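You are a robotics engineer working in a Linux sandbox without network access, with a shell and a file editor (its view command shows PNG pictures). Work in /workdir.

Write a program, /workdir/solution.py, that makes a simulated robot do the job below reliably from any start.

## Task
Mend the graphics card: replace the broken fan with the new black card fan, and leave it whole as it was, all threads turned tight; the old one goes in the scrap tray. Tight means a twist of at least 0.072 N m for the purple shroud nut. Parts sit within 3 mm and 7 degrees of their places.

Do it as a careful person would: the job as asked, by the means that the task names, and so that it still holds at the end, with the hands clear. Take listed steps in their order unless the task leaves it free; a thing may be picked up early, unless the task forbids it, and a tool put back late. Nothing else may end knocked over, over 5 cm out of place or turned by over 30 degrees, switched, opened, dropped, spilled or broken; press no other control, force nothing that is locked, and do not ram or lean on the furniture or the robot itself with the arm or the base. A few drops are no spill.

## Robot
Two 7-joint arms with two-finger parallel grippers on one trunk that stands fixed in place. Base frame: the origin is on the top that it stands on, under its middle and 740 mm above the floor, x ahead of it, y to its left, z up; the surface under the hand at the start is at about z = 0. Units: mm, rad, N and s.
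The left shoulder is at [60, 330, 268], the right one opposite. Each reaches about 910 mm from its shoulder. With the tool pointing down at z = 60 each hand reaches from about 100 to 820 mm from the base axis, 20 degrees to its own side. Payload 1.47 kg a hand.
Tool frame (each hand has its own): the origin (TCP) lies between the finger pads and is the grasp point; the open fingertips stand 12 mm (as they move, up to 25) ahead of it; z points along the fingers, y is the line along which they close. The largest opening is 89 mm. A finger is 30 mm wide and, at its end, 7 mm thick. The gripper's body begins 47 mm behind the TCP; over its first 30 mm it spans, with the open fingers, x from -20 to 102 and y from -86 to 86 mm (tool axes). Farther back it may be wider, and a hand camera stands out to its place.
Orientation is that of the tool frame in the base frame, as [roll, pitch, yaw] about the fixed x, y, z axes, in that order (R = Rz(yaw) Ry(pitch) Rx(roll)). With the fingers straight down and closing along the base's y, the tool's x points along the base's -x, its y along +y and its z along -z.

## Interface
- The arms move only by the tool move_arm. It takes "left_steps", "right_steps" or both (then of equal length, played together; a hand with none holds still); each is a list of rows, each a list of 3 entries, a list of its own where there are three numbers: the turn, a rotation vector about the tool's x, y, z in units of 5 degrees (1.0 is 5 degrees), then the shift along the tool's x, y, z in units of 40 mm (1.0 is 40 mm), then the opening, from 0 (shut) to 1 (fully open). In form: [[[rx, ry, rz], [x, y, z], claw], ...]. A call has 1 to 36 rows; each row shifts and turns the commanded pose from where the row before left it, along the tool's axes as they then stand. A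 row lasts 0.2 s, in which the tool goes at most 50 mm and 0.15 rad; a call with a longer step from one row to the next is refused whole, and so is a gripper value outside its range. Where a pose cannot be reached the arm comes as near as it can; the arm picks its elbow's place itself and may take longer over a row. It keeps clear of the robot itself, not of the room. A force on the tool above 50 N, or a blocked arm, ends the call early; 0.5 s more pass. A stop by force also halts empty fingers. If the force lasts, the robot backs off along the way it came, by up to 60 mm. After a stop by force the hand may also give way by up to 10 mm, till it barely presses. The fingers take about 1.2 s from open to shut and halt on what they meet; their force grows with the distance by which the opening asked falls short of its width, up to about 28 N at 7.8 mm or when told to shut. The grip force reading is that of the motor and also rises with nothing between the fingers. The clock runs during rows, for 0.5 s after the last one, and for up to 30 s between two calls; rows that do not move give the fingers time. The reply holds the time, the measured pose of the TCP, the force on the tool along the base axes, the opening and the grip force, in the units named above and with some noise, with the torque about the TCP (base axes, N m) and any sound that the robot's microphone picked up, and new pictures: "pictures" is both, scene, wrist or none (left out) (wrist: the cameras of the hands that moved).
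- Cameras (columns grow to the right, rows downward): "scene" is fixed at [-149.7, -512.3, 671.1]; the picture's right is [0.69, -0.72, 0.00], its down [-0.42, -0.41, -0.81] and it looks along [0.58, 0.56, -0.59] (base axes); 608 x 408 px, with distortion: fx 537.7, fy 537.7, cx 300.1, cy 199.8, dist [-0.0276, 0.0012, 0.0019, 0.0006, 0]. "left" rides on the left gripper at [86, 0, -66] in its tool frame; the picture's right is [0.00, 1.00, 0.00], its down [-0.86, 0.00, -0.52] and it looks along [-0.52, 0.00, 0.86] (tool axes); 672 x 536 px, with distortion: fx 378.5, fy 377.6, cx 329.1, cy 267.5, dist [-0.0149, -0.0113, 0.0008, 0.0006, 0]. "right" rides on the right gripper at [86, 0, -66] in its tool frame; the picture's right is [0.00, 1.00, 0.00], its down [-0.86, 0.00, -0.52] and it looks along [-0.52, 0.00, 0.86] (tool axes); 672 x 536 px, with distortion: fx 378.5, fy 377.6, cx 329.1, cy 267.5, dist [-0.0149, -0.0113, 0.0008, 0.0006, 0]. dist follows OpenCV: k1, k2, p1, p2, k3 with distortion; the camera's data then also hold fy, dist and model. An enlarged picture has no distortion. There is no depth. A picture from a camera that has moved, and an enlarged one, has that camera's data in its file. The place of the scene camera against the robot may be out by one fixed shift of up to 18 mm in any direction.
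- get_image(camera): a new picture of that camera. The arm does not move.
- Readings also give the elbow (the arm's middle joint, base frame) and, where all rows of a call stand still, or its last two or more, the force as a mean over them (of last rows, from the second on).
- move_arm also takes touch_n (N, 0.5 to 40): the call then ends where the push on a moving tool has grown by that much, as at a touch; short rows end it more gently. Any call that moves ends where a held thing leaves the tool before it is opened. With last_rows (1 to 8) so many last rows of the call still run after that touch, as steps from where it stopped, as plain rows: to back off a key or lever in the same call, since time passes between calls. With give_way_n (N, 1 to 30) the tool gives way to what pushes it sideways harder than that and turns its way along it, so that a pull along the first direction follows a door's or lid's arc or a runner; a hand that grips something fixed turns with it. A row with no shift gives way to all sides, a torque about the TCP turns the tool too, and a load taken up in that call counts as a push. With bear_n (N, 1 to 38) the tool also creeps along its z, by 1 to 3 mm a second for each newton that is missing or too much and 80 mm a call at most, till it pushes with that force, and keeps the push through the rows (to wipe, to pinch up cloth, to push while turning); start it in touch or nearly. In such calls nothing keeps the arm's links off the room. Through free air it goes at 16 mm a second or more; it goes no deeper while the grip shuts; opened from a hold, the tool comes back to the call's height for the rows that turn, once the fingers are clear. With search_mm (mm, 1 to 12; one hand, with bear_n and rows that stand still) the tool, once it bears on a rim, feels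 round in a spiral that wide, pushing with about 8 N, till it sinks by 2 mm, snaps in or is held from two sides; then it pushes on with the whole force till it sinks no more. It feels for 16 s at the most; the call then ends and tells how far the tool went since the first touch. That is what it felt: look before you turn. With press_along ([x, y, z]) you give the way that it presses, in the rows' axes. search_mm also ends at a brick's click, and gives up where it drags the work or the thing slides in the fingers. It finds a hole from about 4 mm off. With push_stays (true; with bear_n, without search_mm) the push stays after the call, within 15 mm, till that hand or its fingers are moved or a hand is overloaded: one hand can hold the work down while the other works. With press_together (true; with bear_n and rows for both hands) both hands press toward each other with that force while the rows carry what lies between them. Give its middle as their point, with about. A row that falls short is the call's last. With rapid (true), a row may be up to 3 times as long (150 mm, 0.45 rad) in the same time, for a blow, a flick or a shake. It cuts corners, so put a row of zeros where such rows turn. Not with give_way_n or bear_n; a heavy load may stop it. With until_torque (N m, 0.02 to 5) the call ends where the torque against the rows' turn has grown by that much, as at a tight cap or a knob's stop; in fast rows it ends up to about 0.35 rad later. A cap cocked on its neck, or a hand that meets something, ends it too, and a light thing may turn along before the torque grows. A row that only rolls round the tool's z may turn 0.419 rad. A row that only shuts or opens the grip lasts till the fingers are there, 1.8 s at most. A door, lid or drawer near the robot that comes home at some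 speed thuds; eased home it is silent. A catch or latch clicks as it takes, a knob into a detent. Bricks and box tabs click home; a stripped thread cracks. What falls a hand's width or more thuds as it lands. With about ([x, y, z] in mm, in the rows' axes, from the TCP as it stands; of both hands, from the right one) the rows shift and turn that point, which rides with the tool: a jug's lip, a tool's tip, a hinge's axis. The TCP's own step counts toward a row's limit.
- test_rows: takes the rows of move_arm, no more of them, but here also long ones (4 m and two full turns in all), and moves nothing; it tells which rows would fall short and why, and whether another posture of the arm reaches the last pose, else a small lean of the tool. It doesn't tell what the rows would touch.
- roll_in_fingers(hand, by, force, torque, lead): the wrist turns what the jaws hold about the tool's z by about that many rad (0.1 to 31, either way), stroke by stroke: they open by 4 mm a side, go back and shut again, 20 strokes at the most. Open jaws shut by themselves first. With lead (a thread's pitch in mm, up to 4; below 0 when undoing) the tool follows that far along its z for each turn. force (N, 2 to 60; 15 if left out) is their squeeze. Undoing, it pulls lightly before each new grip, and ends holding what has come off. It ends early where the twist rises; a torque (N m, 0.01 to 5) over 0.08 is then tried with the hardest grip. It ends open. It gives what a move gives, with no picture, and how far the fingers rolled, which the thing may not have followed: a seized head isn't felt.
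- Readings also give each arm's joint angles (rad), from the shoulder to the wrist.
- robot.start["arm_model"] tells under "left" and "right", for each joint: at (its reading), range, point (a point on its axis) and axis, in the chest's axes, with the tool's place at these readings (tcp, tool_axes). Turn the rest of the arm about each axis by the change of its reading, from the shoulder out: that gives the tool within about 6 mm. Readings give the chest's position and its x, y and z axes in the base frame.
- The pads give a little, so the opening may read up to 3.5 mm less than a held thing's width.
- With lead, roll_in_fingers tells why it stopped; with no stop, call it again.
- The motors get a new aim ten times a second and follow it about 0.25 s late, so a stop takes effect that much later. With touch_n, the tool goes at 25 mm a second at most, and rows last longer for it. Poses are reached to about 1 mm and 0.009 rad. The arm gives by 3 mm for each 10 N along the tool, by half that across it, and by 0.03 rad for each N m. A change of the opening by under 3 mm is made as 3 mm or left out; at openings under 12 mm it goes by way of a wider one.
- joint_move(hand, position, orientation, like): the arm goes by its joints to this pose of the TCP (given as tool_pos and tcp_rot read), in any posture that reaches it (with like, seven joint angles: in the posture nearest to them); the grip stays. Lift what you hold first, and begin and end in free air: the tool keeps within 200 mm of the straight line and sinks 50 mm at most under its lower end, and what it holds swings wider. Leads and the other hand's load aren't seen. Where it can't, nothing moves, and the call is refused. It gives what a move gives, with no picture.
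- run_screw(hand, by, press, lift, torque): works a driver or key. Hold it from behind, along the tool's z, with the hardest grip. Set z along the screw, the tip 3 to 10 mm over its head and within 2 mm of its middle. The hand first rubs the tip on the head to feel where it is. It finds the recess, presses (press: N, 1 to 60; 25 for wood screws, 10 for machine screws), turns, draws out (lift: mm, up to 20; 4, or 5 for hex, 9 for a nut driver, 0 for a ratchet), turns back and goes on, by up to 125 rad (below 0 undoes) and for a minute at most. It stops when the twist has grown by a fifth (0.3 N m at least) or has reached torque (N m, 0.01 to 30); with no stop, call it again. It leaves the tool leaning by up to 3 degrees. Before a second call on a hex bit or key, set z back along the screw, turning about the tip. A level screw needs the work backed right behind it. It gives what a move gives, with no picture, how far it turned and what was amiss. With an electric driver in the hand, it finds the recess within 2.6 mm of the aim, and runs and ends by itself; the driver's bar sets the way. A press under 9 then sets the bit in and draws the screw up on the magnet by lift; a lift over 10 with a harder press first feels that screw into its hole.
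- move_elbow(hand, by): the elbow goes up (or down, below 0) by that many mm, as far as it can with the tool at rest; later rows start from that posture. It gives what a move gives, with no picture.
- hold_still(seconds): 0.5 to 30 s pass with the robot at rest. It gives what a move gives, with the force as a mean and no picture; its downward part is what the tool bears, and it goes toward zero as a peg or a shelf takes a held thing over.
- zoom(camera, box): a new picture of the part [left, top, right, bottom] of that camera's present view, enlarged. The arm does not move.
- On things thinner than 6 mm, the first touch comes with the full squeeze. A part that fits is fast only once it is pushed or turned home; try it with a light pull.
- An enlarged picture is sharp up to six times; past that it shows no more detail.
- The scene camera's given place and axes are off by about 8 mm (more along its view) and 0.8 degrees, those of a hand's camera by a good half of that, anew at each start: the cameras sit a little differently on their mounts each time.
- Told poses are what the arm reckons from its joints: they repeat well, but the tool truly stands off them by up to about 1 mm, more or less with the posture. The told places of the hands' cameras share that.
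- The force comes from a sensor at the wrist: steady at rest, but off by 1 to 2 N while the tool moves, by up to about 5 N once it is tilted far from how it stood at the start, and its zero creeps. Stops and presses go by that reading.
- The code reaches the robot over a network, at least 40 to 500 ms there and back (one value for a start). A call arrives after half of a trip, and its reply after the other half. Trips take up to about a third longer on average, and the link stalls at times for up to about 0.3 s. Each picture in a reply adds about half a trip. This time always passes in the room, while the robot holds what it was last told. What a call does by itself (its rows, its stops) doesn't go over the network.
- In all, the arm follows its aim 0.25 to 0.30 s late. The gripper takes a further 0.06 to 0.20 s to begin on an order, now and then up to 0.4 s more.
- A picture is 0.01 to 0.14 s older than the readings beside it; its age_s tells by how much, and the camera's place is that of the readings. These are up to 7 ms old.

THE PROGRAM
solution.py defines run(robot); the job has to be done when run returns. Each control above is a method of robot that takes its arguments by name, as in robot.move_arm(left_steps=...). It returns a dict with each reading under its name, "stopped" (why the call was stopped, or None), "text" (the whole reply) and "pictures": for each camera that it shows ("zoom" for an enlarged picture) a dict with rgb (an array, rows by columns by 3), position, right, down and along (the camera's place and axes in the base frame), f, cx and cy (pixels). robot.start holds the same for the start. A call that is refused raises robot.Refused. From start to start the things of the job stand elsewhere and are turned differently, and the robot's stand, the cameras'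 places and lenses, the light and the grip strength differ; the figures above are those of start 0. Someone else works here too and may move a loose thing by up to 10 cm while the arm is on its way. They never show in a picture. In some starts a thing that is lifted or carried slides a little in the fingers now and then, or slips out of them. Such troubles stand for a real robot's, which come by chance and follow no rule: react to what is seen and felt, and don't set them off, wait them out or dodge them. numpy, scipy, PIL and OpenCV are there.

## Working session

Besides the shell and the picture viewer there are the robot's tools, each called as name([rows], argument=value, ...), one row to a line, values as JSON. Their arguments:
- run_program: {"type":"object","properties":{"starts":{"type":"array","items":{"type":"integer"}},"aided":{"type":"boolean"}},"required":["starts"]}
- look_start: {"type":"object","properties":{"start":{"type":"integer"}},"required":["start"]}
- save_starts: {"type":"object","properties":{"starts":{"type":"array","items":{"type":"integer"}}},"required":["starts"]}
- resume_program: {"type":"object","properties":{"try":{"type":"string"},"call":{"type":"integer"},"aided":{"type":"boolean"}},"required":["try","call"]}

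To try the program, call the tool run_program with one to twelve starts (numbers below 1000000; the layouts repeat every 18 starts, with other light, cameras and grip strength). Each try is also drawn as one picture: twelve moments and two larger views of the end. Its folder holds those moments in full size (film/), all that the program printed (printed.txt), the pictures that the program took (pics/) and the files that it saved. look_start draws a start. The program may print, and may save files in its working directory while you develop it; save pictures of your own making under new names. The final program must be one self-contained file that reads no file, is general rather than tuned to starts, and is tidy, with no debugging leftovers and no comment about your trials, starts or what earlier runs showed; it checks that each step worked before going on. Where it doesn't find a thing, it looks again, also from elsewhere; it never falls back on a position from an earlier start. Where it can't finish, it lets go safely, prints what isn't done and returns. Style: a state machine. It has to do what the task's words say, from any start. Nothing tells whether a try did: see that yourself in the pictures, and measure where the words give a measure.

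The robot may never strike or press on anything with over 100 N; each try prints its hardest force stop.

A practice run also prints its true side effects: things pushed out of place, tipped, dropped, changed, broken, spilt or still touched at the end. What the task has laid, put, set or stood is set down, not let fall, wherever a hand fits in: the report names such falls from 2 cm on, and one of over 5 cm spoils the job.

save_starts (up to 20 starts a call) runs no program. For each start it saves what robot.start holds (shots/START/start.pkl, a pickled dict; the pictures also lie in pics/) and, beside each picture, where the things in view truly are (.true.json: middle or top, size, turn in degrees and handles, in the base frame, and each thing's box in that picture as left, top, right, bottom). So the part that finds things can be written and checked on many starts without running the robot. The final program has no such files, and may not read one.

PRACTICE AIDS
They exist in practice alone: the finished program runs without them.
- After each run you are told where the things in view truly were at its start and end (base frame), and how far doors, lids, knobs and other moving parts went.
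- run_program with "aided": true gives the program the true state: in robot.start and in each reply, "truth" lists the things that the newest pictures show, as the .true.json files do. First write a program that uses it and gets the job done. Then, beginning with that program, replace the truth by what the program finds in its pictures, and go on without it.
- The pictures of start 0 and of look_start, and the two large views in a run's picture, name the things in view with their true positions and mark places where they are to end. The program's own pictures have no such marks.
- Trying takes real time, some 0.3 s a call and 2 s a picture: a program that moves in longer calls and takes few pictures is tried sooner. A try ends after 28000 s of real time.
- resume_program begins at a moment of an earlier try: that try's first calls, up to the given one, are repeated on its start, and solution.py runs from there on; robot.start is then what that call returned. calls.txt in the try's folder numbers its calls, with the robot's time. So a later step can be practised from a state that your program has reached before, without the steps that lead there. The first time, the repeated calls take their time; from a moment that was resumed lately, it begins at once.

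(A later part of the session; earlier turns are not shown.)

View /workdir/tmp/a.png

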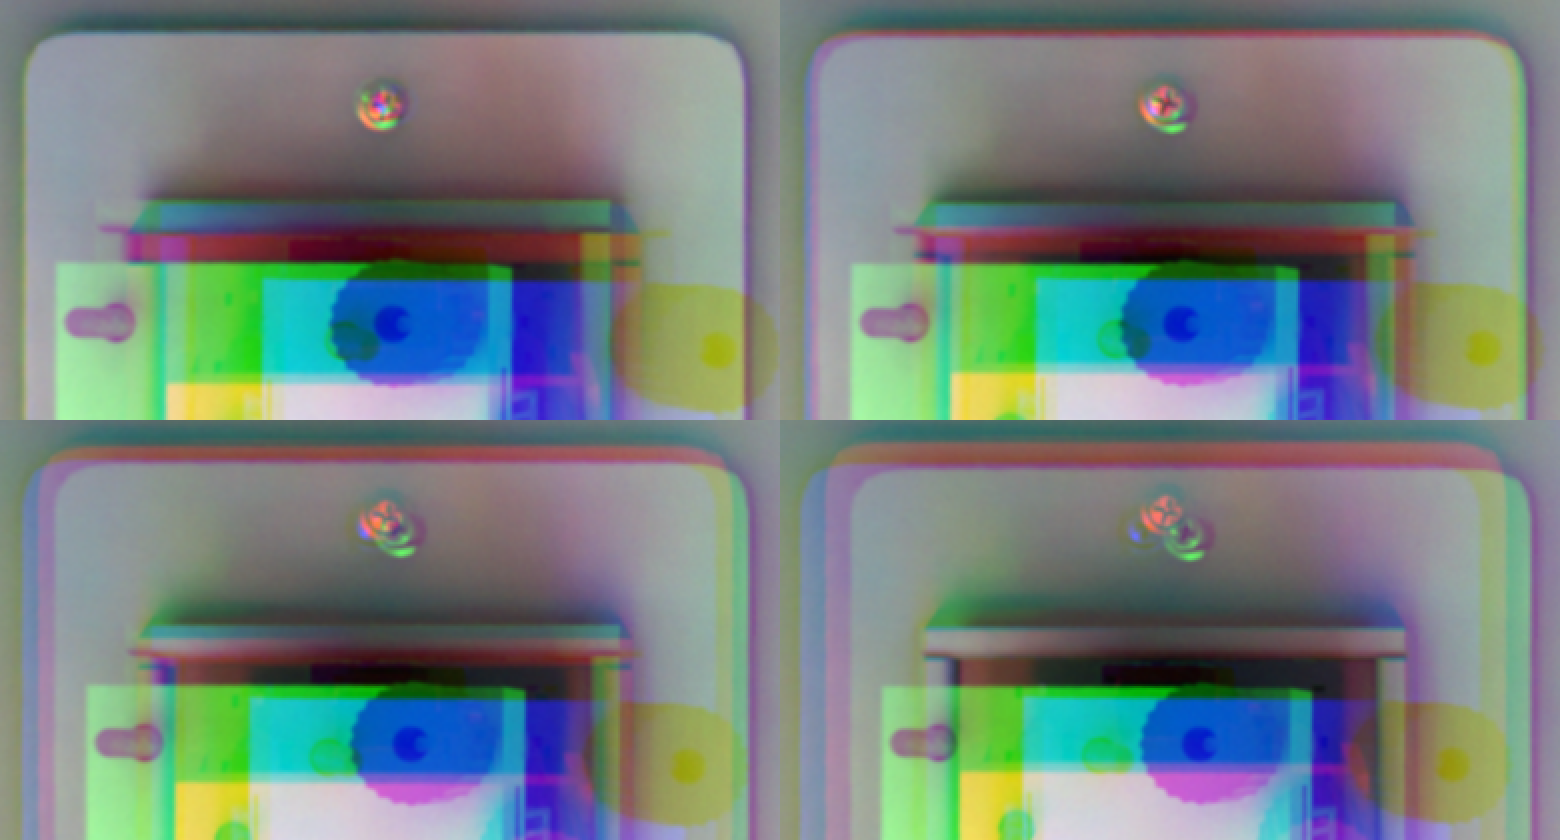

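```bash
cd /workdir && wc -l src/*.py dev/*.py && cat src/a_head.py src/b_arm.py
```

```text
   66 src/a_head.py
  216 src/b_arm.py
  172 src/c_see.py
  210 src/d_parts.py
  130 src/e_bench.py
  238 src/f_hand.py
  320 src/g_job.py
   71 dev/base.py
   69 dev/common.py
   24 dev/e_back.py
   23 dev/e_cal.py
   36 dev/e_cycle.py
   10 dev/e_look.py
   13 dev/e_plan.py
   31 dev/e_reach.py
   17 dev/e_strip.py
   13 dev/e_torque.py
   11 dev/e_tray.py
   27 dev/kin.py
 1697 total
"""Mend the graphics card: swap its broken fan for the spare one and close it up again.

Lengths are in mm, angles in rad and forces in N. Poses are 4 x 4 matrices in the base frame.
"""
from collections import Counter, namedtuple
from contextlib import suppress
from dataclasses import dataclass, replace
from itertools import combinations, product

import cv2
import numpy as np
from scipy import ndimage
from scipy.optimize import least_squares
from scipy.spatial.transform import Rotation

PI = np.pi
UP = np.array([0.0, 0.0, 1.0])


class Setback(Exception):
    """A step did not work; the state machine looks at the bench again and carries on."""


def pose_of(place, yaw=0.0):
    pose = np.eye(4)
    pose[:3, :3] = Rotation.from_rotvec(yaw * UP).as_matrix()
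    pose[:3, 3] = place
    return pose


def nudged(pose, change):
    step = pose_of(change[:3])
    step[:3, :3] = Rotation.from_rotvec(change[3:]).as_matrix()
    return pose @ step


def apply(pose, points):
    return np.asarray(points, float) @ pose[:3, :3].T + pose[:3, 3]


def yaw_of(pose):
    return np.arctan2(pose[1, 0], pose[0, 0])


def tilt_of(pose):
    return np.arccos(np.clip(pose[2, 2], -1, 1))


def wrap(angle, period=2 * PI):
    return (angle + period / 2) % period - period / 2


def levelled(pose, height):
    return pose_of([*pose[:2, 3], height], yaw_of(pose))


def turned_to(pose, heading, period):
    """The same part, described with its x axis as near to a heading as its symmetry allows."""
    turn = heading - yaw_of(pose)
    return nudged(pose, [0, 0, 0, 0, 0, turn - (wrap(turn, period) if period else 0)])


def length(vector):
    return np.linalg.norm(vector, axis=-1)


# ---------------------------------------------------------------- the arms

FULL_OPENING = 89.0
ROWS_PER_CALL = 36
WRIST_RANGE = 2.85
WRIST_BEHIND = 250.0
ROOMY_RADIUS = 255.0


class Spot(namedtuple('Spot', 'x y z heading lean', defaults=[0.0])):
    """A tool pose: heading is the way that the camera's side faces, lean tips the fingers that way."""

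    @property
    def place(self):
        return np.array(self[:3])

    @property
    def pose(self):
        pose = pose_of(self.place)
        pose[:3, :3] = Rotation.from_euler('xyz', [PI, -self.lean, self.heading]).as_matrix()
        return pose

    def at(self, z):
        return self._replace(z=z)

    def shifted(self, by):
        return Spot(*(self.place + by), *self[3:])


class Arm:
    """One arm. It keeps track of the commanded pose, since rows are steps from there."""

    def __init__(self, bench, side):
        self.bench, self.robot, self.side = bench, bench.robot, side
        start = self.robot.start
        model = start['arm_model'][side]
        chest = pose_of(start['chest position'])
        chest[:3, :3] = np.array(start['chest axes']).T
        self.zero = np.array(model['at'])
        self.limits = np.array(model['range'])
        self.pivots = apply(chest, model['point'])
        self.axes = np.array(model['axis']) @ chest[:3, :3].T
        self.axes /= length(self.axes)[:, None]
        self.tool = pose_of(model['tcp'])
        self.tool[:3, :3] = np.array(model['tool_axes']).T
        self.tool = chest @ self.tool
        self.base = self.pivots[0, :2]
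        self.gap = min(FULL_OPENING, self.opening)
        self.adopt(PI)

    def read(self, name):
        return self.bench.reply[f'{self.side}_{name}']

    @property
    def pose(self):
        pose = pose_of(self.read('tool_pos'))
        pose[:3, :3] = Rotation.from_euler('xyz', self.read('tcp_rot')).as_matrix()
        return pose

    @property
    def place(self):
        return np.array(self.read('tool_pos'), float)

    @property
    def opening(self):
        return self.read('opening')

    @property
    def force(self):
        return np.array(self.bench.reply.get(f'{self.side}_mean force', self.read('contact_force')), float)

    def adopt(self, heading):
        """Take the measured pose for the commanded one."""
        self.aim = self.pose
        heading += wrap(yaw_of(self.aim) - heading)
        self.spot, self.trust = Spot(*self.place, heading, np.arcsin(self.aim[2, 0])), 1

    def bearing(self, place):
        """The heading at which the last joint stands in the middle of its range."""
        return np.arctan2(*(np.asarray(place[:2]) - self.base)[::-1])

    def facing(self, place, heading, lean=0.0):
        middle = self.bearing(place)
        return Spot(*place, middle + wrap(heading - middle), lean)

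    def forward(self, joints):
        carried, pivots, axes = np.eye(4), [], []
        turns = Rotation.from_rotvec(self.axes * (joints - self.zero)[:, None]).as_matrix()
        for pivot, axis, turn in zip(self.pivots, self.axes, turns):
            pivots.append(apply(carried, pivot))
            axes.append(carried[:3, :3] @ axis)
            step = pose_of(pivot - turn @ pivot)
            step[:3, :3] = turn
            carried = carried @ step
        return carried @ self.tool, np.array(pivots), np.array(axes)

    def posture(self, spot):
        """Joint angles for a spot, with the elbow up and the arm as nearly in one plane as may be."""
        middle, way = self.bearing(spot), np.sign(self.axes[0, 2])
        like = np.array([way * middle, -0.3, 0.0, 2.2, 0.0, 1.25, way * (middle - spot.heading)])
        stiff = np.array([0.05, 0.05, 1.0, 0.05, 1.0, 0.05, 0.01])
        joints, goal = like.copy(), spot.pose
        for pull in [0.01] * 40 + [0.0] * 20:
            pose, pivots, axes = self.forward(joints)
            error = np.r_[(goal - pose)[:3, 3] / 300, Rotation.from_matrix(goal[:3, :3] @ pose[:3, :3].T).as_rotvec()]
            slope = np.vstack([np.cross(axes, pose[:3, 3] - pivots).T / 300, axes.T])
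            step = np.linalg.solve(slope.T @ slope + np.diag(pull * stiff + 1e-3),
                                   slope.T @ error + pull * stiff * (like - joints))
            joints = np.clip(joints + step / max(1, abs(step).max() / 0.4), *self.limits.T)
        return joints

    def cramp(self, spot):
        """How much too near to the base a spot brings the wrist, which would throw the elbow far back."""
        return max(0.0, ROOMY_RADIUS - length(apply(spot.pose, -WRIST_BEHIND * UP)[:2] - self.base))

    def jump(self, spot, like=None):
        """Go by the joints, into a plain posture unless another is given."""
        like = self.posture(spot) if like is None else like
        self.bench.reply = self.robot.joint_move(
            hand=self.side, position=spot.place.tolist(), like=like.tolist(),
            orientation=Rotation.from_matrix(spot.pose[:3, :3]).as_euler('xyz').tolist())
        if self.bench.reply['stopped']:
            self.adopt(self.bearing(self.place))
            raise Setback(self.bench.reply['stopped'])
        self.spot, self.aim, self.trust = spot, spot.pose, 8

    def straighten(self):
        """Bring the elbow back up if it has swung to a side, in steps that leave the tool in its place."""
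        joints, plain = np.array(self.read('joint angles')), self.posture(self.spot)
        swing = abs(plain - joints)[:3].max()
        if swing > 0.3:
            with suppress(self.robot.Refused):
                for like in np.linspace(joints, plain, int(swing / 0.45) + 2)[1:]:
                    self.jump(self.spot, like)
            note('elbow', swing, self.read('elbow'), self.place - self.spot.place)
            self.go(self.spot, rest=1)

    def plan(self, steps, stride, swing):
        """Spot and finger gap for each row. A step is a spot to go straight to, or a gap to set."""
        here, gap = self.spot, self.gap
        path = [] if np.allclose(self.aim, here.pose) else [(here, gap)]
        for step in steps:
            if not isinstance(step, Spot):
                gap = min(float(step), FULL_OPENING)
                path.append((here, gap))
                continue
            leg = np.subtract(step, here)
            only_rolls = np.allclose(leg[[0, 1, 2, 4]], 0) and abs(here.lean) < 1e-9
            count = int(np.ceil(max(1, length(leg[:3]) / stride, length(leg[3:]) / (swing if only_rolls else min(swing, 0.13)))))
            path += [(Spot(*(here + leg * (k + 1) / count)), gap) for k in range(count)]
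            here = step
        return path

    def rows(self, path):
        rows, before = [], self.aim
        for spot, gap in path:
            step = np.linalg.inv(before) @ spot.pose
            turn = Rotation.from_matrix(step[:3, :3]).as_rotvec() / np.radians(5)
            rows.append([turn.round(7).tolist(), (step[:3, 3] / 40).round(7).tolist(), gap / FULL_OPENING])
            before = spot.pose
        return {f'{self.side}_steps': rows}

    def reaches(self, *steps):
        path = self.plan(steps, 400.0, 0.13)
        thinned = path[::-int(np.ceil(len(path) / ROWS_PER_CALL))][::-1]
        return 'every row is in reach' in self.robot.test_rows(**self.rows(thinned))['text']

    def move(self, *steps, stride=40.0, swing=0.13, rest=0, **options):
        """Take the steps; tells why the arm stopped early, or None."""
        path = self.plan(steps, stride, swing)
        path += path[-1:] * rest
        for k in range(0, len(path), ROWS_PER_CALL):
            part = path[k:k + ROWS_PER_CALL]
            self.bench.reply = self.robot.move_arm(**self.rows(part), **options)
            stopped, (goal, self.gap) = self.bench.reply['stopped'], part[-1]
            if stopped or 'bear_n' in options:
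                guarded = stopped and options and 'bear_n' not in options and 'measured' not in stopped
                self.halt(goal, on_line=guarded)
                return stopped
            self.spot, self.aim = goal, goal.pose
        if not options:
            self.trim()
        return None

    def go(self, *steps, **options):
        """Take steps that nothing should stand in the way of."""
        stopped = self.move(*steps, **options)
        if stopped:
            raise Setback(stopped)
        if length(self.place - self.spot.place) > 6:
            self.adopt(self.spot.heading)
            raise Setback('the arm fell short')

    def route(self, spot, level):
        """Up to a level at least, across, and down to a spot."""
        level = max(level, self.spot.z, spot.z)
        return [self.spot.at(level)] * bool(self.spot.z < level - 0.1) + [spot.at(level)] + [spot] * bool(spot.z < level - 0.1)

    def halt(self, goal, on_line):
        """Take up the commanded pose after a call that ended short of its goal."""
        start, trust = np.array(self.spot), self.trust
        self.adopt((self.spot.heading + goal.heading) / 2)
        if on_line:
            leg = goal - start
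            self.spot = Spot(*(start + leg * ((self.spot - start) @ leg) / (leg @ leg)))
            self.aim, self.trust = self.spot.pose, min(trust, 4)

    def trim(self):
        """Let the readings in free air correct the record of the commanded pose, little by little."""
        error = np.linalg.inv(self.aim) @ self.pose
        change = np.r_[error[:3, 3], Rotation.from_matrix(error[:3, :3]).as_rotvec()]
        if length(change[:3]) < 3 and length(change[3:]) < 0.02 and self.opening < self.gap + 4:
            self.trust = min(self.trust + 1, 8)
            self.aim = nudged(self.aim, change / self.trust)
```

```bash
cd /workdir && cat src/c_see.py src/d_parts.py
```

```text
# ---------------------------------------------------------------- pictures

TABLE_COLOUR = np.array([0.81, 1.0, 1.19])


def purple(rgb):
    return np.minimum(rgb[..., 0], rgb[..., 2]) - rgb[..., 1]


def red(rgb):
    return rgb[..., 0] - rgb[..., 1:].max(-1)


def warm(rgb):
    return rgb[..., 0] - rgb[..., 2]


def pale(rgb):
    return rgb.min(-1)


def dark(rgb):
    return -pale(rgb)


def share(tint, rgb):
    """A tint's strength, whatever the light."""
    return tint(rgb) / (rgb.mean(-1) + 0.15)


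class View:
    """A white-balanced picture with its camera's pose and lens."""

    def __init__(self, picture, mount, gains):
        self.told = pose_of(picture['position'])
        self.told[:3, :3] = np.array([picture['right'], picture['down'], picture['along']]).T
        self.stand(self.told @ mount)
        self.focal = np.array([picture['f'], picture.get('fy', picture['f'])])
        self.middle = np.array([picture['cx'], picture['cy']])
        self.lens = np.array(picture.get('dist', np.zeros(5)), float)
        self.rgb = cv2.GaussianBlur((picture['rgb'] * gains).astype(np.float32), (0, 0), 0.8)
        self.size = np.array(self.rgb.shape[1::-1])

    def stand(self, pose):
        self.pose, self.eye = pose, pose[:3, 3]

    def project(self, points):
        seen = (np.asarray(points, float) - self.eye) @ self.pose[:3, :3]
        x, y = np.moveaxis(np.clip(seen[..., :2] / np.maximum(seen[..., 2:], 1e-3), -1.25, 1.25), -1, 0)
        k1, k2, p1, p2, k3 = self.lens
        square = x * x + y * y
        bulge = 1 + square * (k1 + square * (k2 + square * k3))
        return self.middle + self.focal * np.stack([x * bulge + 2 * p1 * x * y + p2 * (square + 2 * x * x),
                                                    y * bulge + 2 * p2 * x * y + p1 * (square + 2 * y * y)], -1)

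    def locate(self, pixels, height):
        """The points at a height that the pixels show."""
        flat = (np.asarray(pixels, float).reshape(-1, 1, 2) - self.middle) / self.focal
        flat = cv2.undistortPoints(flat, np.eye(3), self.lens)[:, 0]
        rays = np.c_[flat, np.ones(len(flat))] @ self.pose[:3, :3].T
        return self.eye + rays * ((height - self.eye[2]) / rays[:, 2])[:, None]

    def shows(self, pixels, margin=0):
        return ((pixels >= margin) & (pixels <= self.size - 1 - margin)).all(-1)

    def colours(self, pixels):
        return cv2.remap(self.rgb, pixels.astype(np.float32), None, cv2.INTER_LINEAR, borderMode=cv2.BORDER_REPLICATE)


def find_outlines(view, mask, height):
    """The outlines of a mask's patches, laid on the plane at a height."""
    mask = cv2.morphologyEx(mask.astype(np.uint8), cv2.MORPH_OPEN, np.ones((2, 2), np.uint8))
    contours = cv2.findContours(mask, cv2.RETR_EXTERNAL, cv2.CHAIN_APPROX_NONE)[0]
    return [view.locate(contour, height)[:, :2].astype(np.float32) for contour in contours if len(contour) > 10]


def find_blobs(view, tint, levels, height, smallest, largest):
    """Middles of the compact patches where a tint is over one of the levels, with an area in a range of square mm."""
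    blobs, strength = [], share(tint, view.rgb)
    for outline in (outline for level in levels for outline in find_outlines(view, strength > level, height)):
        moments = cv2.moments(cv2.convexHull(outline))
        area = moments['m00']
        if smallest < area < largest and area > 1.7 * cv2.minEnclosingCircle(outline)[1] ** 2:
            middle = np.array([moments['m10'] / area, moments['m01'] / area, height])
            blobs += [middle] * all(length(middle - other) > 8 for other in blobs)
    return blobs


# ---------------------------------------------------------------- outlines, and fitting them to pictures

Shape = namedtuple('Shape', 'edges tint contrast')
Fit = namedtuple('Fit', 'pose support')


def circle(x, y, radius, count=32):
    """Points and outward normals of a disc's edge, or of a hole's for a radius below zero."""
    angles = np.arange(count) * 2 * PI / count
    ways = np.c_[np.cos(angles), np.sin(angles)]
    return [x, y] + abs(radius) * ways, np.sign(radius) * ways


def oblong(half_x, half_y, corner, step=3.0):
    points, normals = [], []
    for normal, out, along in (([1, 0], half_x, half_y), ([0, 1], half_y, half_x)):
        for sign, run in product((1, -1), np.linspace(corner - along, along - corner, int(2 * along / step))):
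            points.append(sign * out * np.array(normal) + run * np.array(normal[::-1]))
            normals.append(sign * np.array(normal))
    return np.array(points), np.array(normals, float)


def rim(outline, top, foot, eye):
    """Silhouette of an upright wall: its foot where the wall faces the eye, else its top edge."""
    points, normals = outline
    heights = np.where(((eye[:2] - points) * normals).sum(1) > 0, foot, top)
    normals = np.c_[normals, np.zeros(len(points))]
    return np.stack([np.c_[points, heights], normals, np.cross(UP, normals)], 1)[np.isfinite(heights)]


def post(x, y, radius, top, foot, eye, count=8):
    """The two side lines of an upright cylinder."""
    toward = eye[:2] - [x, y]
    if length(toward) < 0.2 * (eye[2] - top):
        return np.zeros((0, 3, 3))
    lines = []
    for sign, height in product((1, -1), np.linspace(foot, top, count)):
        angle = np.arctan2(toward[1], toward[0]) + sign * np.arccos(radius / length(toward))
        normal = np.array([np.cos(angle), np.sin(angle), 0.0])
        lines.append([[x, y, height] + radius * normal, normal, UP])
    return np.array(lines)


def find_edges(view, shape, pose, reach):
    """How far out the picture's edges lie from the shape's, and how that changes with the pose."""
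    points, normals, tangents = np.moveaxis(shape.edges(apply(np.linalg.inv(pose), view.eye)), 1, 0)

    def pixels(shift=0.0):
        return view.project(apply(pose, points + shift))

    here = pixels()
    across = (pixels(0.1 * tangents) - here)[:, ::-1] * [1, -1]
    across *= np.sign((across * (pixels(0.1 * normals) - here)).sum(1))[:, None] / (length(across)[:, None] + 1e-9)
    scale = view.focal[0] / ((apply(pose, points) - view.eye) @ view.pose[:3, 2])
    width = max(0.25, reach / 8, 1.5 / scale.mean())
    offsets = np.linspace(-reach, reach, 33)
    ahead, behind = (view.colours(here[:, None] + (scale[:, None] * across)[:, None] * (offsets + side)[:, None])
                     for side in (width, -width))
    light = (ahead + behind).mean((1, 2))[:, None] / 2 + 0.15
    drop = ndimage.gaussian_filter1d((shape.tint(behind) - shape.tint(ahead)) / light, 1.0, axis=1, mode='nearest')
    rows, best = np.arange(len(points)), (drop * np.exp(-0.5 * (offsets / reach) ** 2)).argmax(1)
    near = abs(offsets - offsets[best][:, None]) < 1.6 * width
    peak = np.maximum(drop - 0.6 * drop[rows, best][:, None], 0) * near + 1e-9 * near
    found = (drop[rows, best] > shape.contrast) & (best % 32 > 0)
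    moves = list(np.eye(3)) + [np.cross(axis, points) for axis in np.eye(3)]
    slopes = np.stack([((pixels(1e-3 * move) - here) * across).sum(1) * 1e3 / scale for move in moves], 1)
    shown = view.shows(here, 2)
    return np.where(found, peak @ offsets / peak.sum(1), np.inf)[shown], slopes[shown]


def fit(views, shapes, pose, freedom, reach=3.0):
    """Fit outlines to the views. Freedom is how far the pose may be out along its own six axes."""
    prior, moved = 1 / np.maximum(freedom, 1e-6) ** 2, np.zeros(6)
    for reach in np.geomspace(reach, 0.8, 5):
        misses, slopes = map(np.concatenate, zip(*(find_edges(view, shape, pose, reach) for view, shape in product(views, shapes))))
        found, count = np.isfinite(misses), len(misses)
        misses, slopes, change = misses[found], slopes[found], np.zeros(6)
        for spread in np.geomspace(reach, reach / 4, 8):
            weights = 4.0 / (1 + ((misses - slopes @ change) / spread) ** 2) ** 2
            change = np.linalg.solve(slopes.T * weights @ slopes + np.diag(prior), slopes.T * weights @ misses - prior * moved)
        pose, moved = nudged(pose, change), moved + change
    return Fit(pose, (abs(misses - slopes @ change) < 0.35).sum() / max(count, 10))


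# ---------------------------------------------------------------- the parts
# A loose part's frame lies in the middle of its top face; the card's lies on the table under its middle.

STUDS = [(-21.0, -76.0), (21.0, -76.0), (21.0, 76.0), (-21.0, 76.0)]
SEAT_Y = 36.0
FAN_TOP, PLATE_TOP, STUD_TOP, NUT_TOP = 42.0, 45.0, 54.0, 58.5
FAN_MARKS = [(-20.0, -20.0), (20.0, -20.0), (20.0, 20.0), (-20.0, 20.0)]
HUB_DEPTH = 0.9


def nut_edges(eye):
    return np.concatenate([rim(circle(0, 0, 7.8), 0, -10.3, eye), rim(circle(0, 0, -2.32, 24), 0, 0, eye),
                           post(0, 0, 7.95, -1, -9, eye, 4)])


def held_nut_edges(eye):
    edges = np.concatenate([rim(circle(0, 0, 7.8, 48), 0, np.nan, eye), rim(circle(0, 0, 7.05, 48), np.nan, -12.4, eye)])
    return edges[abs(edges[:, 0, 1]) < 4.5]


def bore_edges(eye):
    return rim(circle(0, 0, -2.32, 24), 0, 0, eye)


def shroud_edges(eye):
    holes = [rim(circle(0, y, -23.0), 0, np.nan, eye) for y in (-SEAT_Y, SEAT_Y)]
    holes += [rim(circle(x, y, -2.7, 12), 0, 0, eye) for x, y in STUDS]
    return np.concatenate(holes + [rim(oblong(29, 84, 2, 5.0), 0, np.nan, eye)])


def tray_edges(eye):
    return rim(oblong(55, 60, 3), 0, -24, eye)


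def hub_edges(eye):
    return rim(circle(0, 0, 7.8), -HUB_DEPTH, -HUB_DEPTH, eye)


def mark_edges(eye):
    return np.concatenate([rim(circle(x, y, -1.55, 12), 0, 0, eye) for x, y in FAN_MARKS])


def standoff_edges(eye):
    corners, lines = circle(0, 0, 4.04, 6)[0][:, ::-1], []
    for stud, sign in product(STUDS, (1, -1)):
        toward = np.r_[eye[:2] - stud, 0]
        normal = sign * np.cross(UP, toward) / length(toward)
        corner = stud + corners[(corners @ normal[:2]).argmax()]
        if length(toward) > 0.2 * eye[2]:
            lines += [[[*corner, height], normal, UP] for height in np.linspace(28, FAN_TOP - 1, 12)]
    return np.reshape(lines, (-1, 3, 3))


def stud_edges(eye):
    return np.concatenate([post(0, 0, 2.0, -1.5, -7.5, eye), rim(circle(0, 0, 2.0, 16), -0.8, np.nan, eye)])


KNURL = Shape(nut_edges, purple, 0.04)
HELD_KNURL = Shape(held_nut_edges, dark, 0.15)
BORE = Shape(bore_edges, pale, 0.06)
PLATE = Shape(shroud_edges, pale, 0.12)
WALLS = Shape(tray_edges, red, 0.2)
HUB = Shape(hub_edges, red, 0.15)
MARKS = Shape(mark_edges, pale, 0.1)
STANDOFFS = Shape(standoff_edges, warm, 0.1)
STUD = Shape(stud_edges, dark, 0.1)


def spot_nuts(view, height):
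    return [pose_of(blob + 4 * UP) for blob in find_blobs(view, purple, (0.06, 0.09, 0.13), height - 4, 110, 600)]


def spot_hubs(view, height):
    return find_blobs(view, red, (0.3, 0.45), height, 110, 330)


def spot_shrouds(view, height):
    """Pairs of fan holes in a pale plate."""
    mask = (pale(view.rgb) > 1.05).astype(np.uint8)
    holes = []
    for contour in cv2.findContours(1 - mask, cv2.RETR_LIST, cv2.CHAIN_APPROX_NONE)[0]:
        if len(contour) > 40:
            middle, sizes, _ = cv2.fitEllipse(cv2.convexHull(view.locate(contour, height)[:, :2].astype(np.float32)).repeat(5, 0))
            if 34 < min(sizes) and max(sizes) < 60:
                holes.append(np.array([*middle, height]))
    return [pose_of((a + b) / 2, np.arctan2(*(b - a)[1::-1]) + PI / 2)
            for a, b in combinations(holes, 2) if 56 < length(b - a) < 90]


def spot_fans(view, height):
    """Squares of four ring marks."""
    middle, steps = view.locate(view.size / 2, height)[0], np.arange(-130, 130, 1 / 3)
    grid = middle + np.stack([*np.meshgrid(steps, steps), np.zeros((len(steps),) * 2)], -1)
    pixels = view.project(grid)
    top = pale(view.colours(pixels)) + 0.1
    core = cv2.GaussianBlur(top, (0, 0), 1.5)
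    ring = np.min([ndimage.shift(core, way, order=0, mode='nearest') for way in circle(0, 0, 6.3, 16)[0]], 0)
    score = ndimage.uniform_filter(ring / core, 3) * view.shows(pixels, 3)
    peaks = np.argwhere((score == ndimage.maximum_filter(score, 13)) & (score > 1.1))
    peaks = tuple(peaks[np.argsort(-score[tuple(peaks.T)])[:40]].T)
    marks, pixels, squares = grid[peaks], pixels[peaks], {}
    for a, b in combinations(range(len(marks)), 2):
        middle, arm = (marks[a] + marks[b]) / 2, np.cross(UP, marks[b] - marks[a]) / 2
        gaps = length(marks - [[middle - arm], [middle + arm]])
        if 21 < length(arm) < 37 and gaps.min(1).max() < 7:
            corners = [a, gaps[0].argmin(), b, gaps[1].argmin()]
            squares[frozenset(corners)] = corners, pose_of(middle, np.arctan2(arm[1], arm[0]) - 0.75 * PI)
    fans, model = [], np.c_[FAN_MARKS, np.zeros(4)]
    for corners, guess in squares.values():
        best = least_squares(lambda change: (view.project(apply(nudged(guess, change), model)) - pixels[corners]).ravel(),
                             np.zeros(6), x_scale=[30, 30, 30, 1, 1, 1])
        if abs(best.fun).max() < 0.5 * view.focal[0] / length(view.eye - guess[:3, 3]):
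            fans.append(nudged(guess, best.x))
    return fans


def colour_round(view, pose, radius):
    """The median colour on a circle about a part's middle."""
    points = np.c_[circle(0, 0, radius, 24)[0], np.zeros(24)]
    return np.median(view.colours(view.project(apply(pose, points))[None])[0], 0)


def spot_black_fans(view, height):
    return [fan for fan in spot_fans(view, height) if share(red, colour_round(view, fan, 4)) > 0.35]


def spot_red_hubs(view, height):
    """From afar, where its marks do not show, a black fan is a red disc in a dark ring."""
    discs = [pose_of(blob + HUB_DEPTH * UP) for blob in spot_hubs(view, height - HUB_DEPTH)]
    return [disc for disc in discs if colour_round(view, disc, 22).mean() < 0.6]


def spot_broken_fans(view, height):
    hubs = [(fan, colour_round(view, fan, 4)) for fan in spot_fans(view, height)]
    return [fan for fan, hub in hubs if share(red, hub) < 0.35 and share(warm, hub) > 0.1]


def spot_trays(view, height):
    trays = []
    for outline in find_outlines(view, share(red, view.rgb) > 0.3, height):
        middle, sizes, angle = cv2.minAreaRect(outline)
        if 95 < min(sizes) and max(sizes) < 150:
            trays.append(pose_of([*middle, height], np.radians(angle) + PI / 2 * (sizes[0] > sizes[1])))
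    return trays


def spot_cards(view):
    """Four nuts in an oblong round one red hub; the card's y axis points to that hub."""
    nuts = [nut[:3, 3] * [1, 1, 0] for nut in spot_nuts(view, NUT_TOP)]
    diagonals = [(a, b) for a, b in combinations(nuts, 2) if abs(length(b - a) - 2 * length(STUDS[0])) < 10]
    hubs, cards = spot_hubs(view, FAN_TOP), []
    for (a, b), (c, d) in combinations(diagonals, 2):
        along = max(b - a + d - c, b - a + c - d, key=length)
        if length(a + b - c - d) < 12 and abs(min(length(a - c), length(a - d)) - 2 * STUDS[1][0]) < 7:
            ways = [pose_of((a + b + c + d) / 4, np.arctan2(along[1], along[0]) + turn) for turn in (PI / 2, -PI / 2)]
            ways = [way for way in ways if any(length(hub - apply(way, [0, SEAT_Y, FAN_TOP])) < 10 for hub in hubs)]
            cards += ways * (len(ways) == 1)
    return cards


@dataclass(frozen=True, eq=False)
class Kind:
    half: tuple                 # half its sizes, seen from above
    height: float = 0.0
    period: float = 0.0         # the turn after which it looks the same; 0 if round
    spot: object = None         # finds it roughly in a view
    shapes: tuple = ()
    held_shapes: tuple = ()     # what shows of it between the fingers
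    slack: float = 0.0          # how far off a fit of the shapes may begin
    freedom: tuple = (5, 5, 5, 0.1, 0.1, 0.1)
    look: float = 95.0          # how far over its top the TCP is to see all of it
    depth: float = 0.0          # how far under its top the fingertips take it
    reach: float = 0.0          # how far ahead of the TCP they then are
    width: float = 0.0
    gap: float = FULL_OPENING


NUT = Kind((8, 8), 13.5, 0.0, spot_nuts, (KNURL,), (HELD_KNURL, BORE), 3.0, (20, 20, 0, 0, 0, 0),
           depth=10.8, reach=25.3, width=15.7, gap=26.0)
SHROUD = Kind((29, 84), 10.0, PI, spot_shrouds, (PLATE,), (PLATE,), 7.0, depth=-1.7, reach=25.3, width=12.0, gap=34.0)
BLACK_FAN = Kind((25, 25), 12.0, PI / 2, spot_black_fans, (MARKS, HUB), (MARKS, HUB), 1.2,
                 depth=8.5, reach=23.0, width=50.1, gap=64.0)
BROKEN_FAN = replace(BLACK_FAN, spot=spot_broken_fans, shapes=(MARKS,), held_shapes=(MARKS,))
TRAY = Kind((55, 60), 24.0, PI, spot_trays, (WALLS,), (), 8.0, (20, 20, 0, 0, 0, 0.3), look=190.0, depth=-190.0)
STANDOFF = Kind((4, 4))


class Part:
    def __init__(self, name, kind, pose):
        self.name, self.kind, self.pose, self.lost = name, kind, pose, False
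        self.turned = 0.0

    def face(self, heading):
        """Describe the part with its x axis toward a heading, and keep count of how far that is from its own."""
        before, self.pose = self.pose, turned_to(self.pose, heading, self.kind.period)
        self.turned += yaw_of(np.linalg.inv(before) @ self.pose)

    @property
    def place(self):
        return self.pose[:3, 3]

    def distance(self, points):
        """How far points lie beside the part, seen from above."""
        local = apply(np.linalg.inv(levelled(self.pose, 0)), points)[..., :2]
        return length(np.maximum(abs(local) - self.kind.half, 0))

    def miss(self, goal):
        """How far the part's worst corner lies from where it would be at a pose."""
        corners = [(x, y, 0) for x, y in product(*np.outer(self.kind.half, (1, -1)))]
        return length(apply(turned_to(self.pose, yaw_of(goal), self.kind.period), corners) - apply(goal, corners)).max()
```

```bash
cd /workdir && cat src/e_bench.py
```

```text
# ---------------------------------------------------------------- the bench

OUTLOOKS = [(300, -100, PI), (330, -330, -PI / 2), (330, -100, 0.0), (280, 60, PI / 2)]
OUTLOOK_HEIGHT = 400.0
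CAMERA_DOWN = 0.54


class Table:
    """Where the table is bare, and a guess of how high things stand elsewhere: they rise steeply from their near side."""

    STEP = 5.0
    CORNER = np.array([-200.0, -700.0])

    def __init__(self, views):
        self.cells = np.dstack([self.CORNER + self.STEP * np.indices((200, 240)).transpose(1, 2, 0), np.zeros((200, 240))])
        bare = False
        for view in views:
            pixels = view.project(self.cells)
            colours = view.colours(pixels)
            bare |= view.shows(pixels) & (share(warm, colours) < -0.18) & (share(purple, colours) < 0) & (pale(colours) > 0.35)
        self.rooms = self.STEP * ndimage.distance_transform_edt(bare)
        ahead = self.STEP * np.arange(len(bare))[:, None]
        self.heights = 3 * (ahead - np.maximum.accumulate(ahead * bare))

    def cap(self, pose, half, height):
        """Take note that the thing in an oblong is no higher than this."""
        inside = (abs(apply(np.linalg.inv(pose), self.cells)[..., :2]) < np.add(half, 20)).all(-1)
        self.heights[inside] = np.minimum(self.heights[inside], height)

    def block(self, place, radius):
        """Take note that there is no room round a place."""
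        self.rooms = np.minimum(self.rooms, np.maximum(length(self.cells[..., :2] - place[:2]) - radius, 0))

    def sample(self, layer, points):
        cells = ((points[..., :2] - self.CORNER) / self.STEP).reshape(-1, 2)
        return ndimage.map_coordinates(layer, cells.T, order=1).reshape(points.shape[:-1])

    def room(self, points):
        return self.sample(self.rooms, points)

    def height(self, points):
        return np.max([self.sample(self.heights, points + [0, aside, 0]) for aside in (-10, 0, 10)], 0)

    def elbow_room(self, points):
        """How far points lie from anything tall."""
        return self.sample(self.STEP * ndimage.distance_transform_edt(self.heights < 100), points)


class Bench:
    """The robot's hands and eye, and what is known of the table."""

    def __init__(self, robot):
        self.robot, self.reply = robot, robot.start
        self.arm, self.idle = Arm(self, 'right'), Arm(self, 'left')
        self.mount, self.gains = np.eye(4), np.ones(3) / 128
        self.views, self.surveys, self.table = [], 0, None
        self.lens = robot.start['pictures']['right']
        self.camera = np.linalg.inv(self.arm.pose) @ View(self.lens, self.mount, self.gains).told

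    def look(self):
        return View(self.robot.get_image(camera='right')['pictures']['right'], self.mount, self.gains)

    def zoom(self, point, radius):
        """An enlarged view of a point's surroundings."""
        seen = apply(np.linalg.inv(self.arm.pose @ self.camera @ self.mount), point)
        size = np.array(self.lens['rgb'].shape[1::-1])
        half = np.clip(radius * self.lens['f'] / seen[2], 45, size[1] / 2 - 1) * size / size[1]
        middle = np.clip([self.lens['cx'], self.lens['cy']] + self.lens['f'] * seen[:2] / seen[2], half, size - half)
        box = np.r_[middle - half, middle + half].round().astype(int).tolist()
        return View(self.robot.zoom(camera='right', box=box)['pictures']['zoom'], self.mount, self.gains)

    def go_aloft(self, spot):
        """Go to a spot high above all things, with the fingers out of the camera's way."""
        arm = self.arm
        if arm.spot.z < OUTLOOK_HEIGHT - 1:
            arm.go(arm.spot.at(OUTLOOK_HEIGHT))
        arm.jump(spot)
        arm.go(FULL_OPENING, rest=2)

    def survey(self):
        """Look straight down on the table from all round, each time from somewhat other places."""
        shift = 45 * min(self.surveys, 1) * np.array([np.cos(2.4 * self.surveys), np.sin(2.4 * self.surveys), 0])
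        self.views, self.surveys = [], self.surveys + 1
        for x, y, heading in OUTLOOKS:
            self.go_aloft(self.arm.facing([x, y, OUTLOOK_HEIGHT] + shift, heading, CAMERA_DOWN))
            picture = self.robot.get_image(camera='right')['pictures']['right']
            if self.table is None and not self.views:
                self.gains = TABLE_COLOUR / np.median(picture['rgb'][:330].reshape(-1, 3), 0)
            self.views.append(View(picture, self.mount, self.gains))

    def chart(self):
        for view in self.views:
            view.stand(view.told @ self.mount)
        self.table = Table(self.views)

    def calibrate(self, hub):
        """Find how the camera truly sits on the hand, from views of a fan's hub from all round."""
        arm, sights = self.arm, []
        middle = arm.bearing(hub)
        for turn, ahead, aside, above in ((2.3, 0, 0, 150), (2.3, 80, 0, 90), (2.3, 0, 0, 55), (0.8, 0, 70, 70), (0.8, 0, 0, 55),
                                          (-0.8, 0, -70, 70), (-0.8, 0, 0, 55), (-2.3, 0, 0, 55), (-2.3, 0, 0, 150)):
            spot = Spot(*(hub + above * UP), middle + turn)
            arm.go(spot.shifted(-spot.pose[:3, :2] @ [ahead, aside]), rest=2)
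            view = self.zoom(hub, 35 if len(sights) < 2 else 22)
            blobs = spot_hubs(view, hub[2])
            if not blobs:
                continue
            guess = min(blobs, key=lambda blob: length(blob - hub))
            found = fit([view], [HUB], pose_of(guess + HUB_DEPTH * UP), [20, 20, 20, 0, 0, 0])
            if found.support > 0.7:
                sights.append((view, view.project(apply(found.pose, -HUB_DEPTH * UP))))
                self.mount, hub, scatter = solve_mount(sights, hub)
        if len(sights) < 7 or scatter > 0.5:
            raise Setback('the camera could not be calibrated')
        note('mount', self.mount[:3, 3], 'scatter', scatter, len(sights))


def solve_mount(sights, guess):
    def misses(unknown):
        mount, hub, gaps = nudged(np.eye(4), unknown[:6]), guess + [*unknown[6:], 0], []
        for view, pixel in sights:
            view.stand(view.told @ mount)
            gaps.append((view.project(hub) - pixel) * length(hub - view.eye) / view.focal[0])
        return np.r_[np.concatenate(gaps), 0.1 * unknown / scales]

    scales = np.array([6, 6, 6, 0.01, 0.01, 0.01, 10, 10])
    best = least_squares(misses, np.zeros(8), x_scale=scales)
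    return nudged(np.eye(4), best.x[:6]), guess + [*best.x[6:], 0], best.fun[:-8].std()
```

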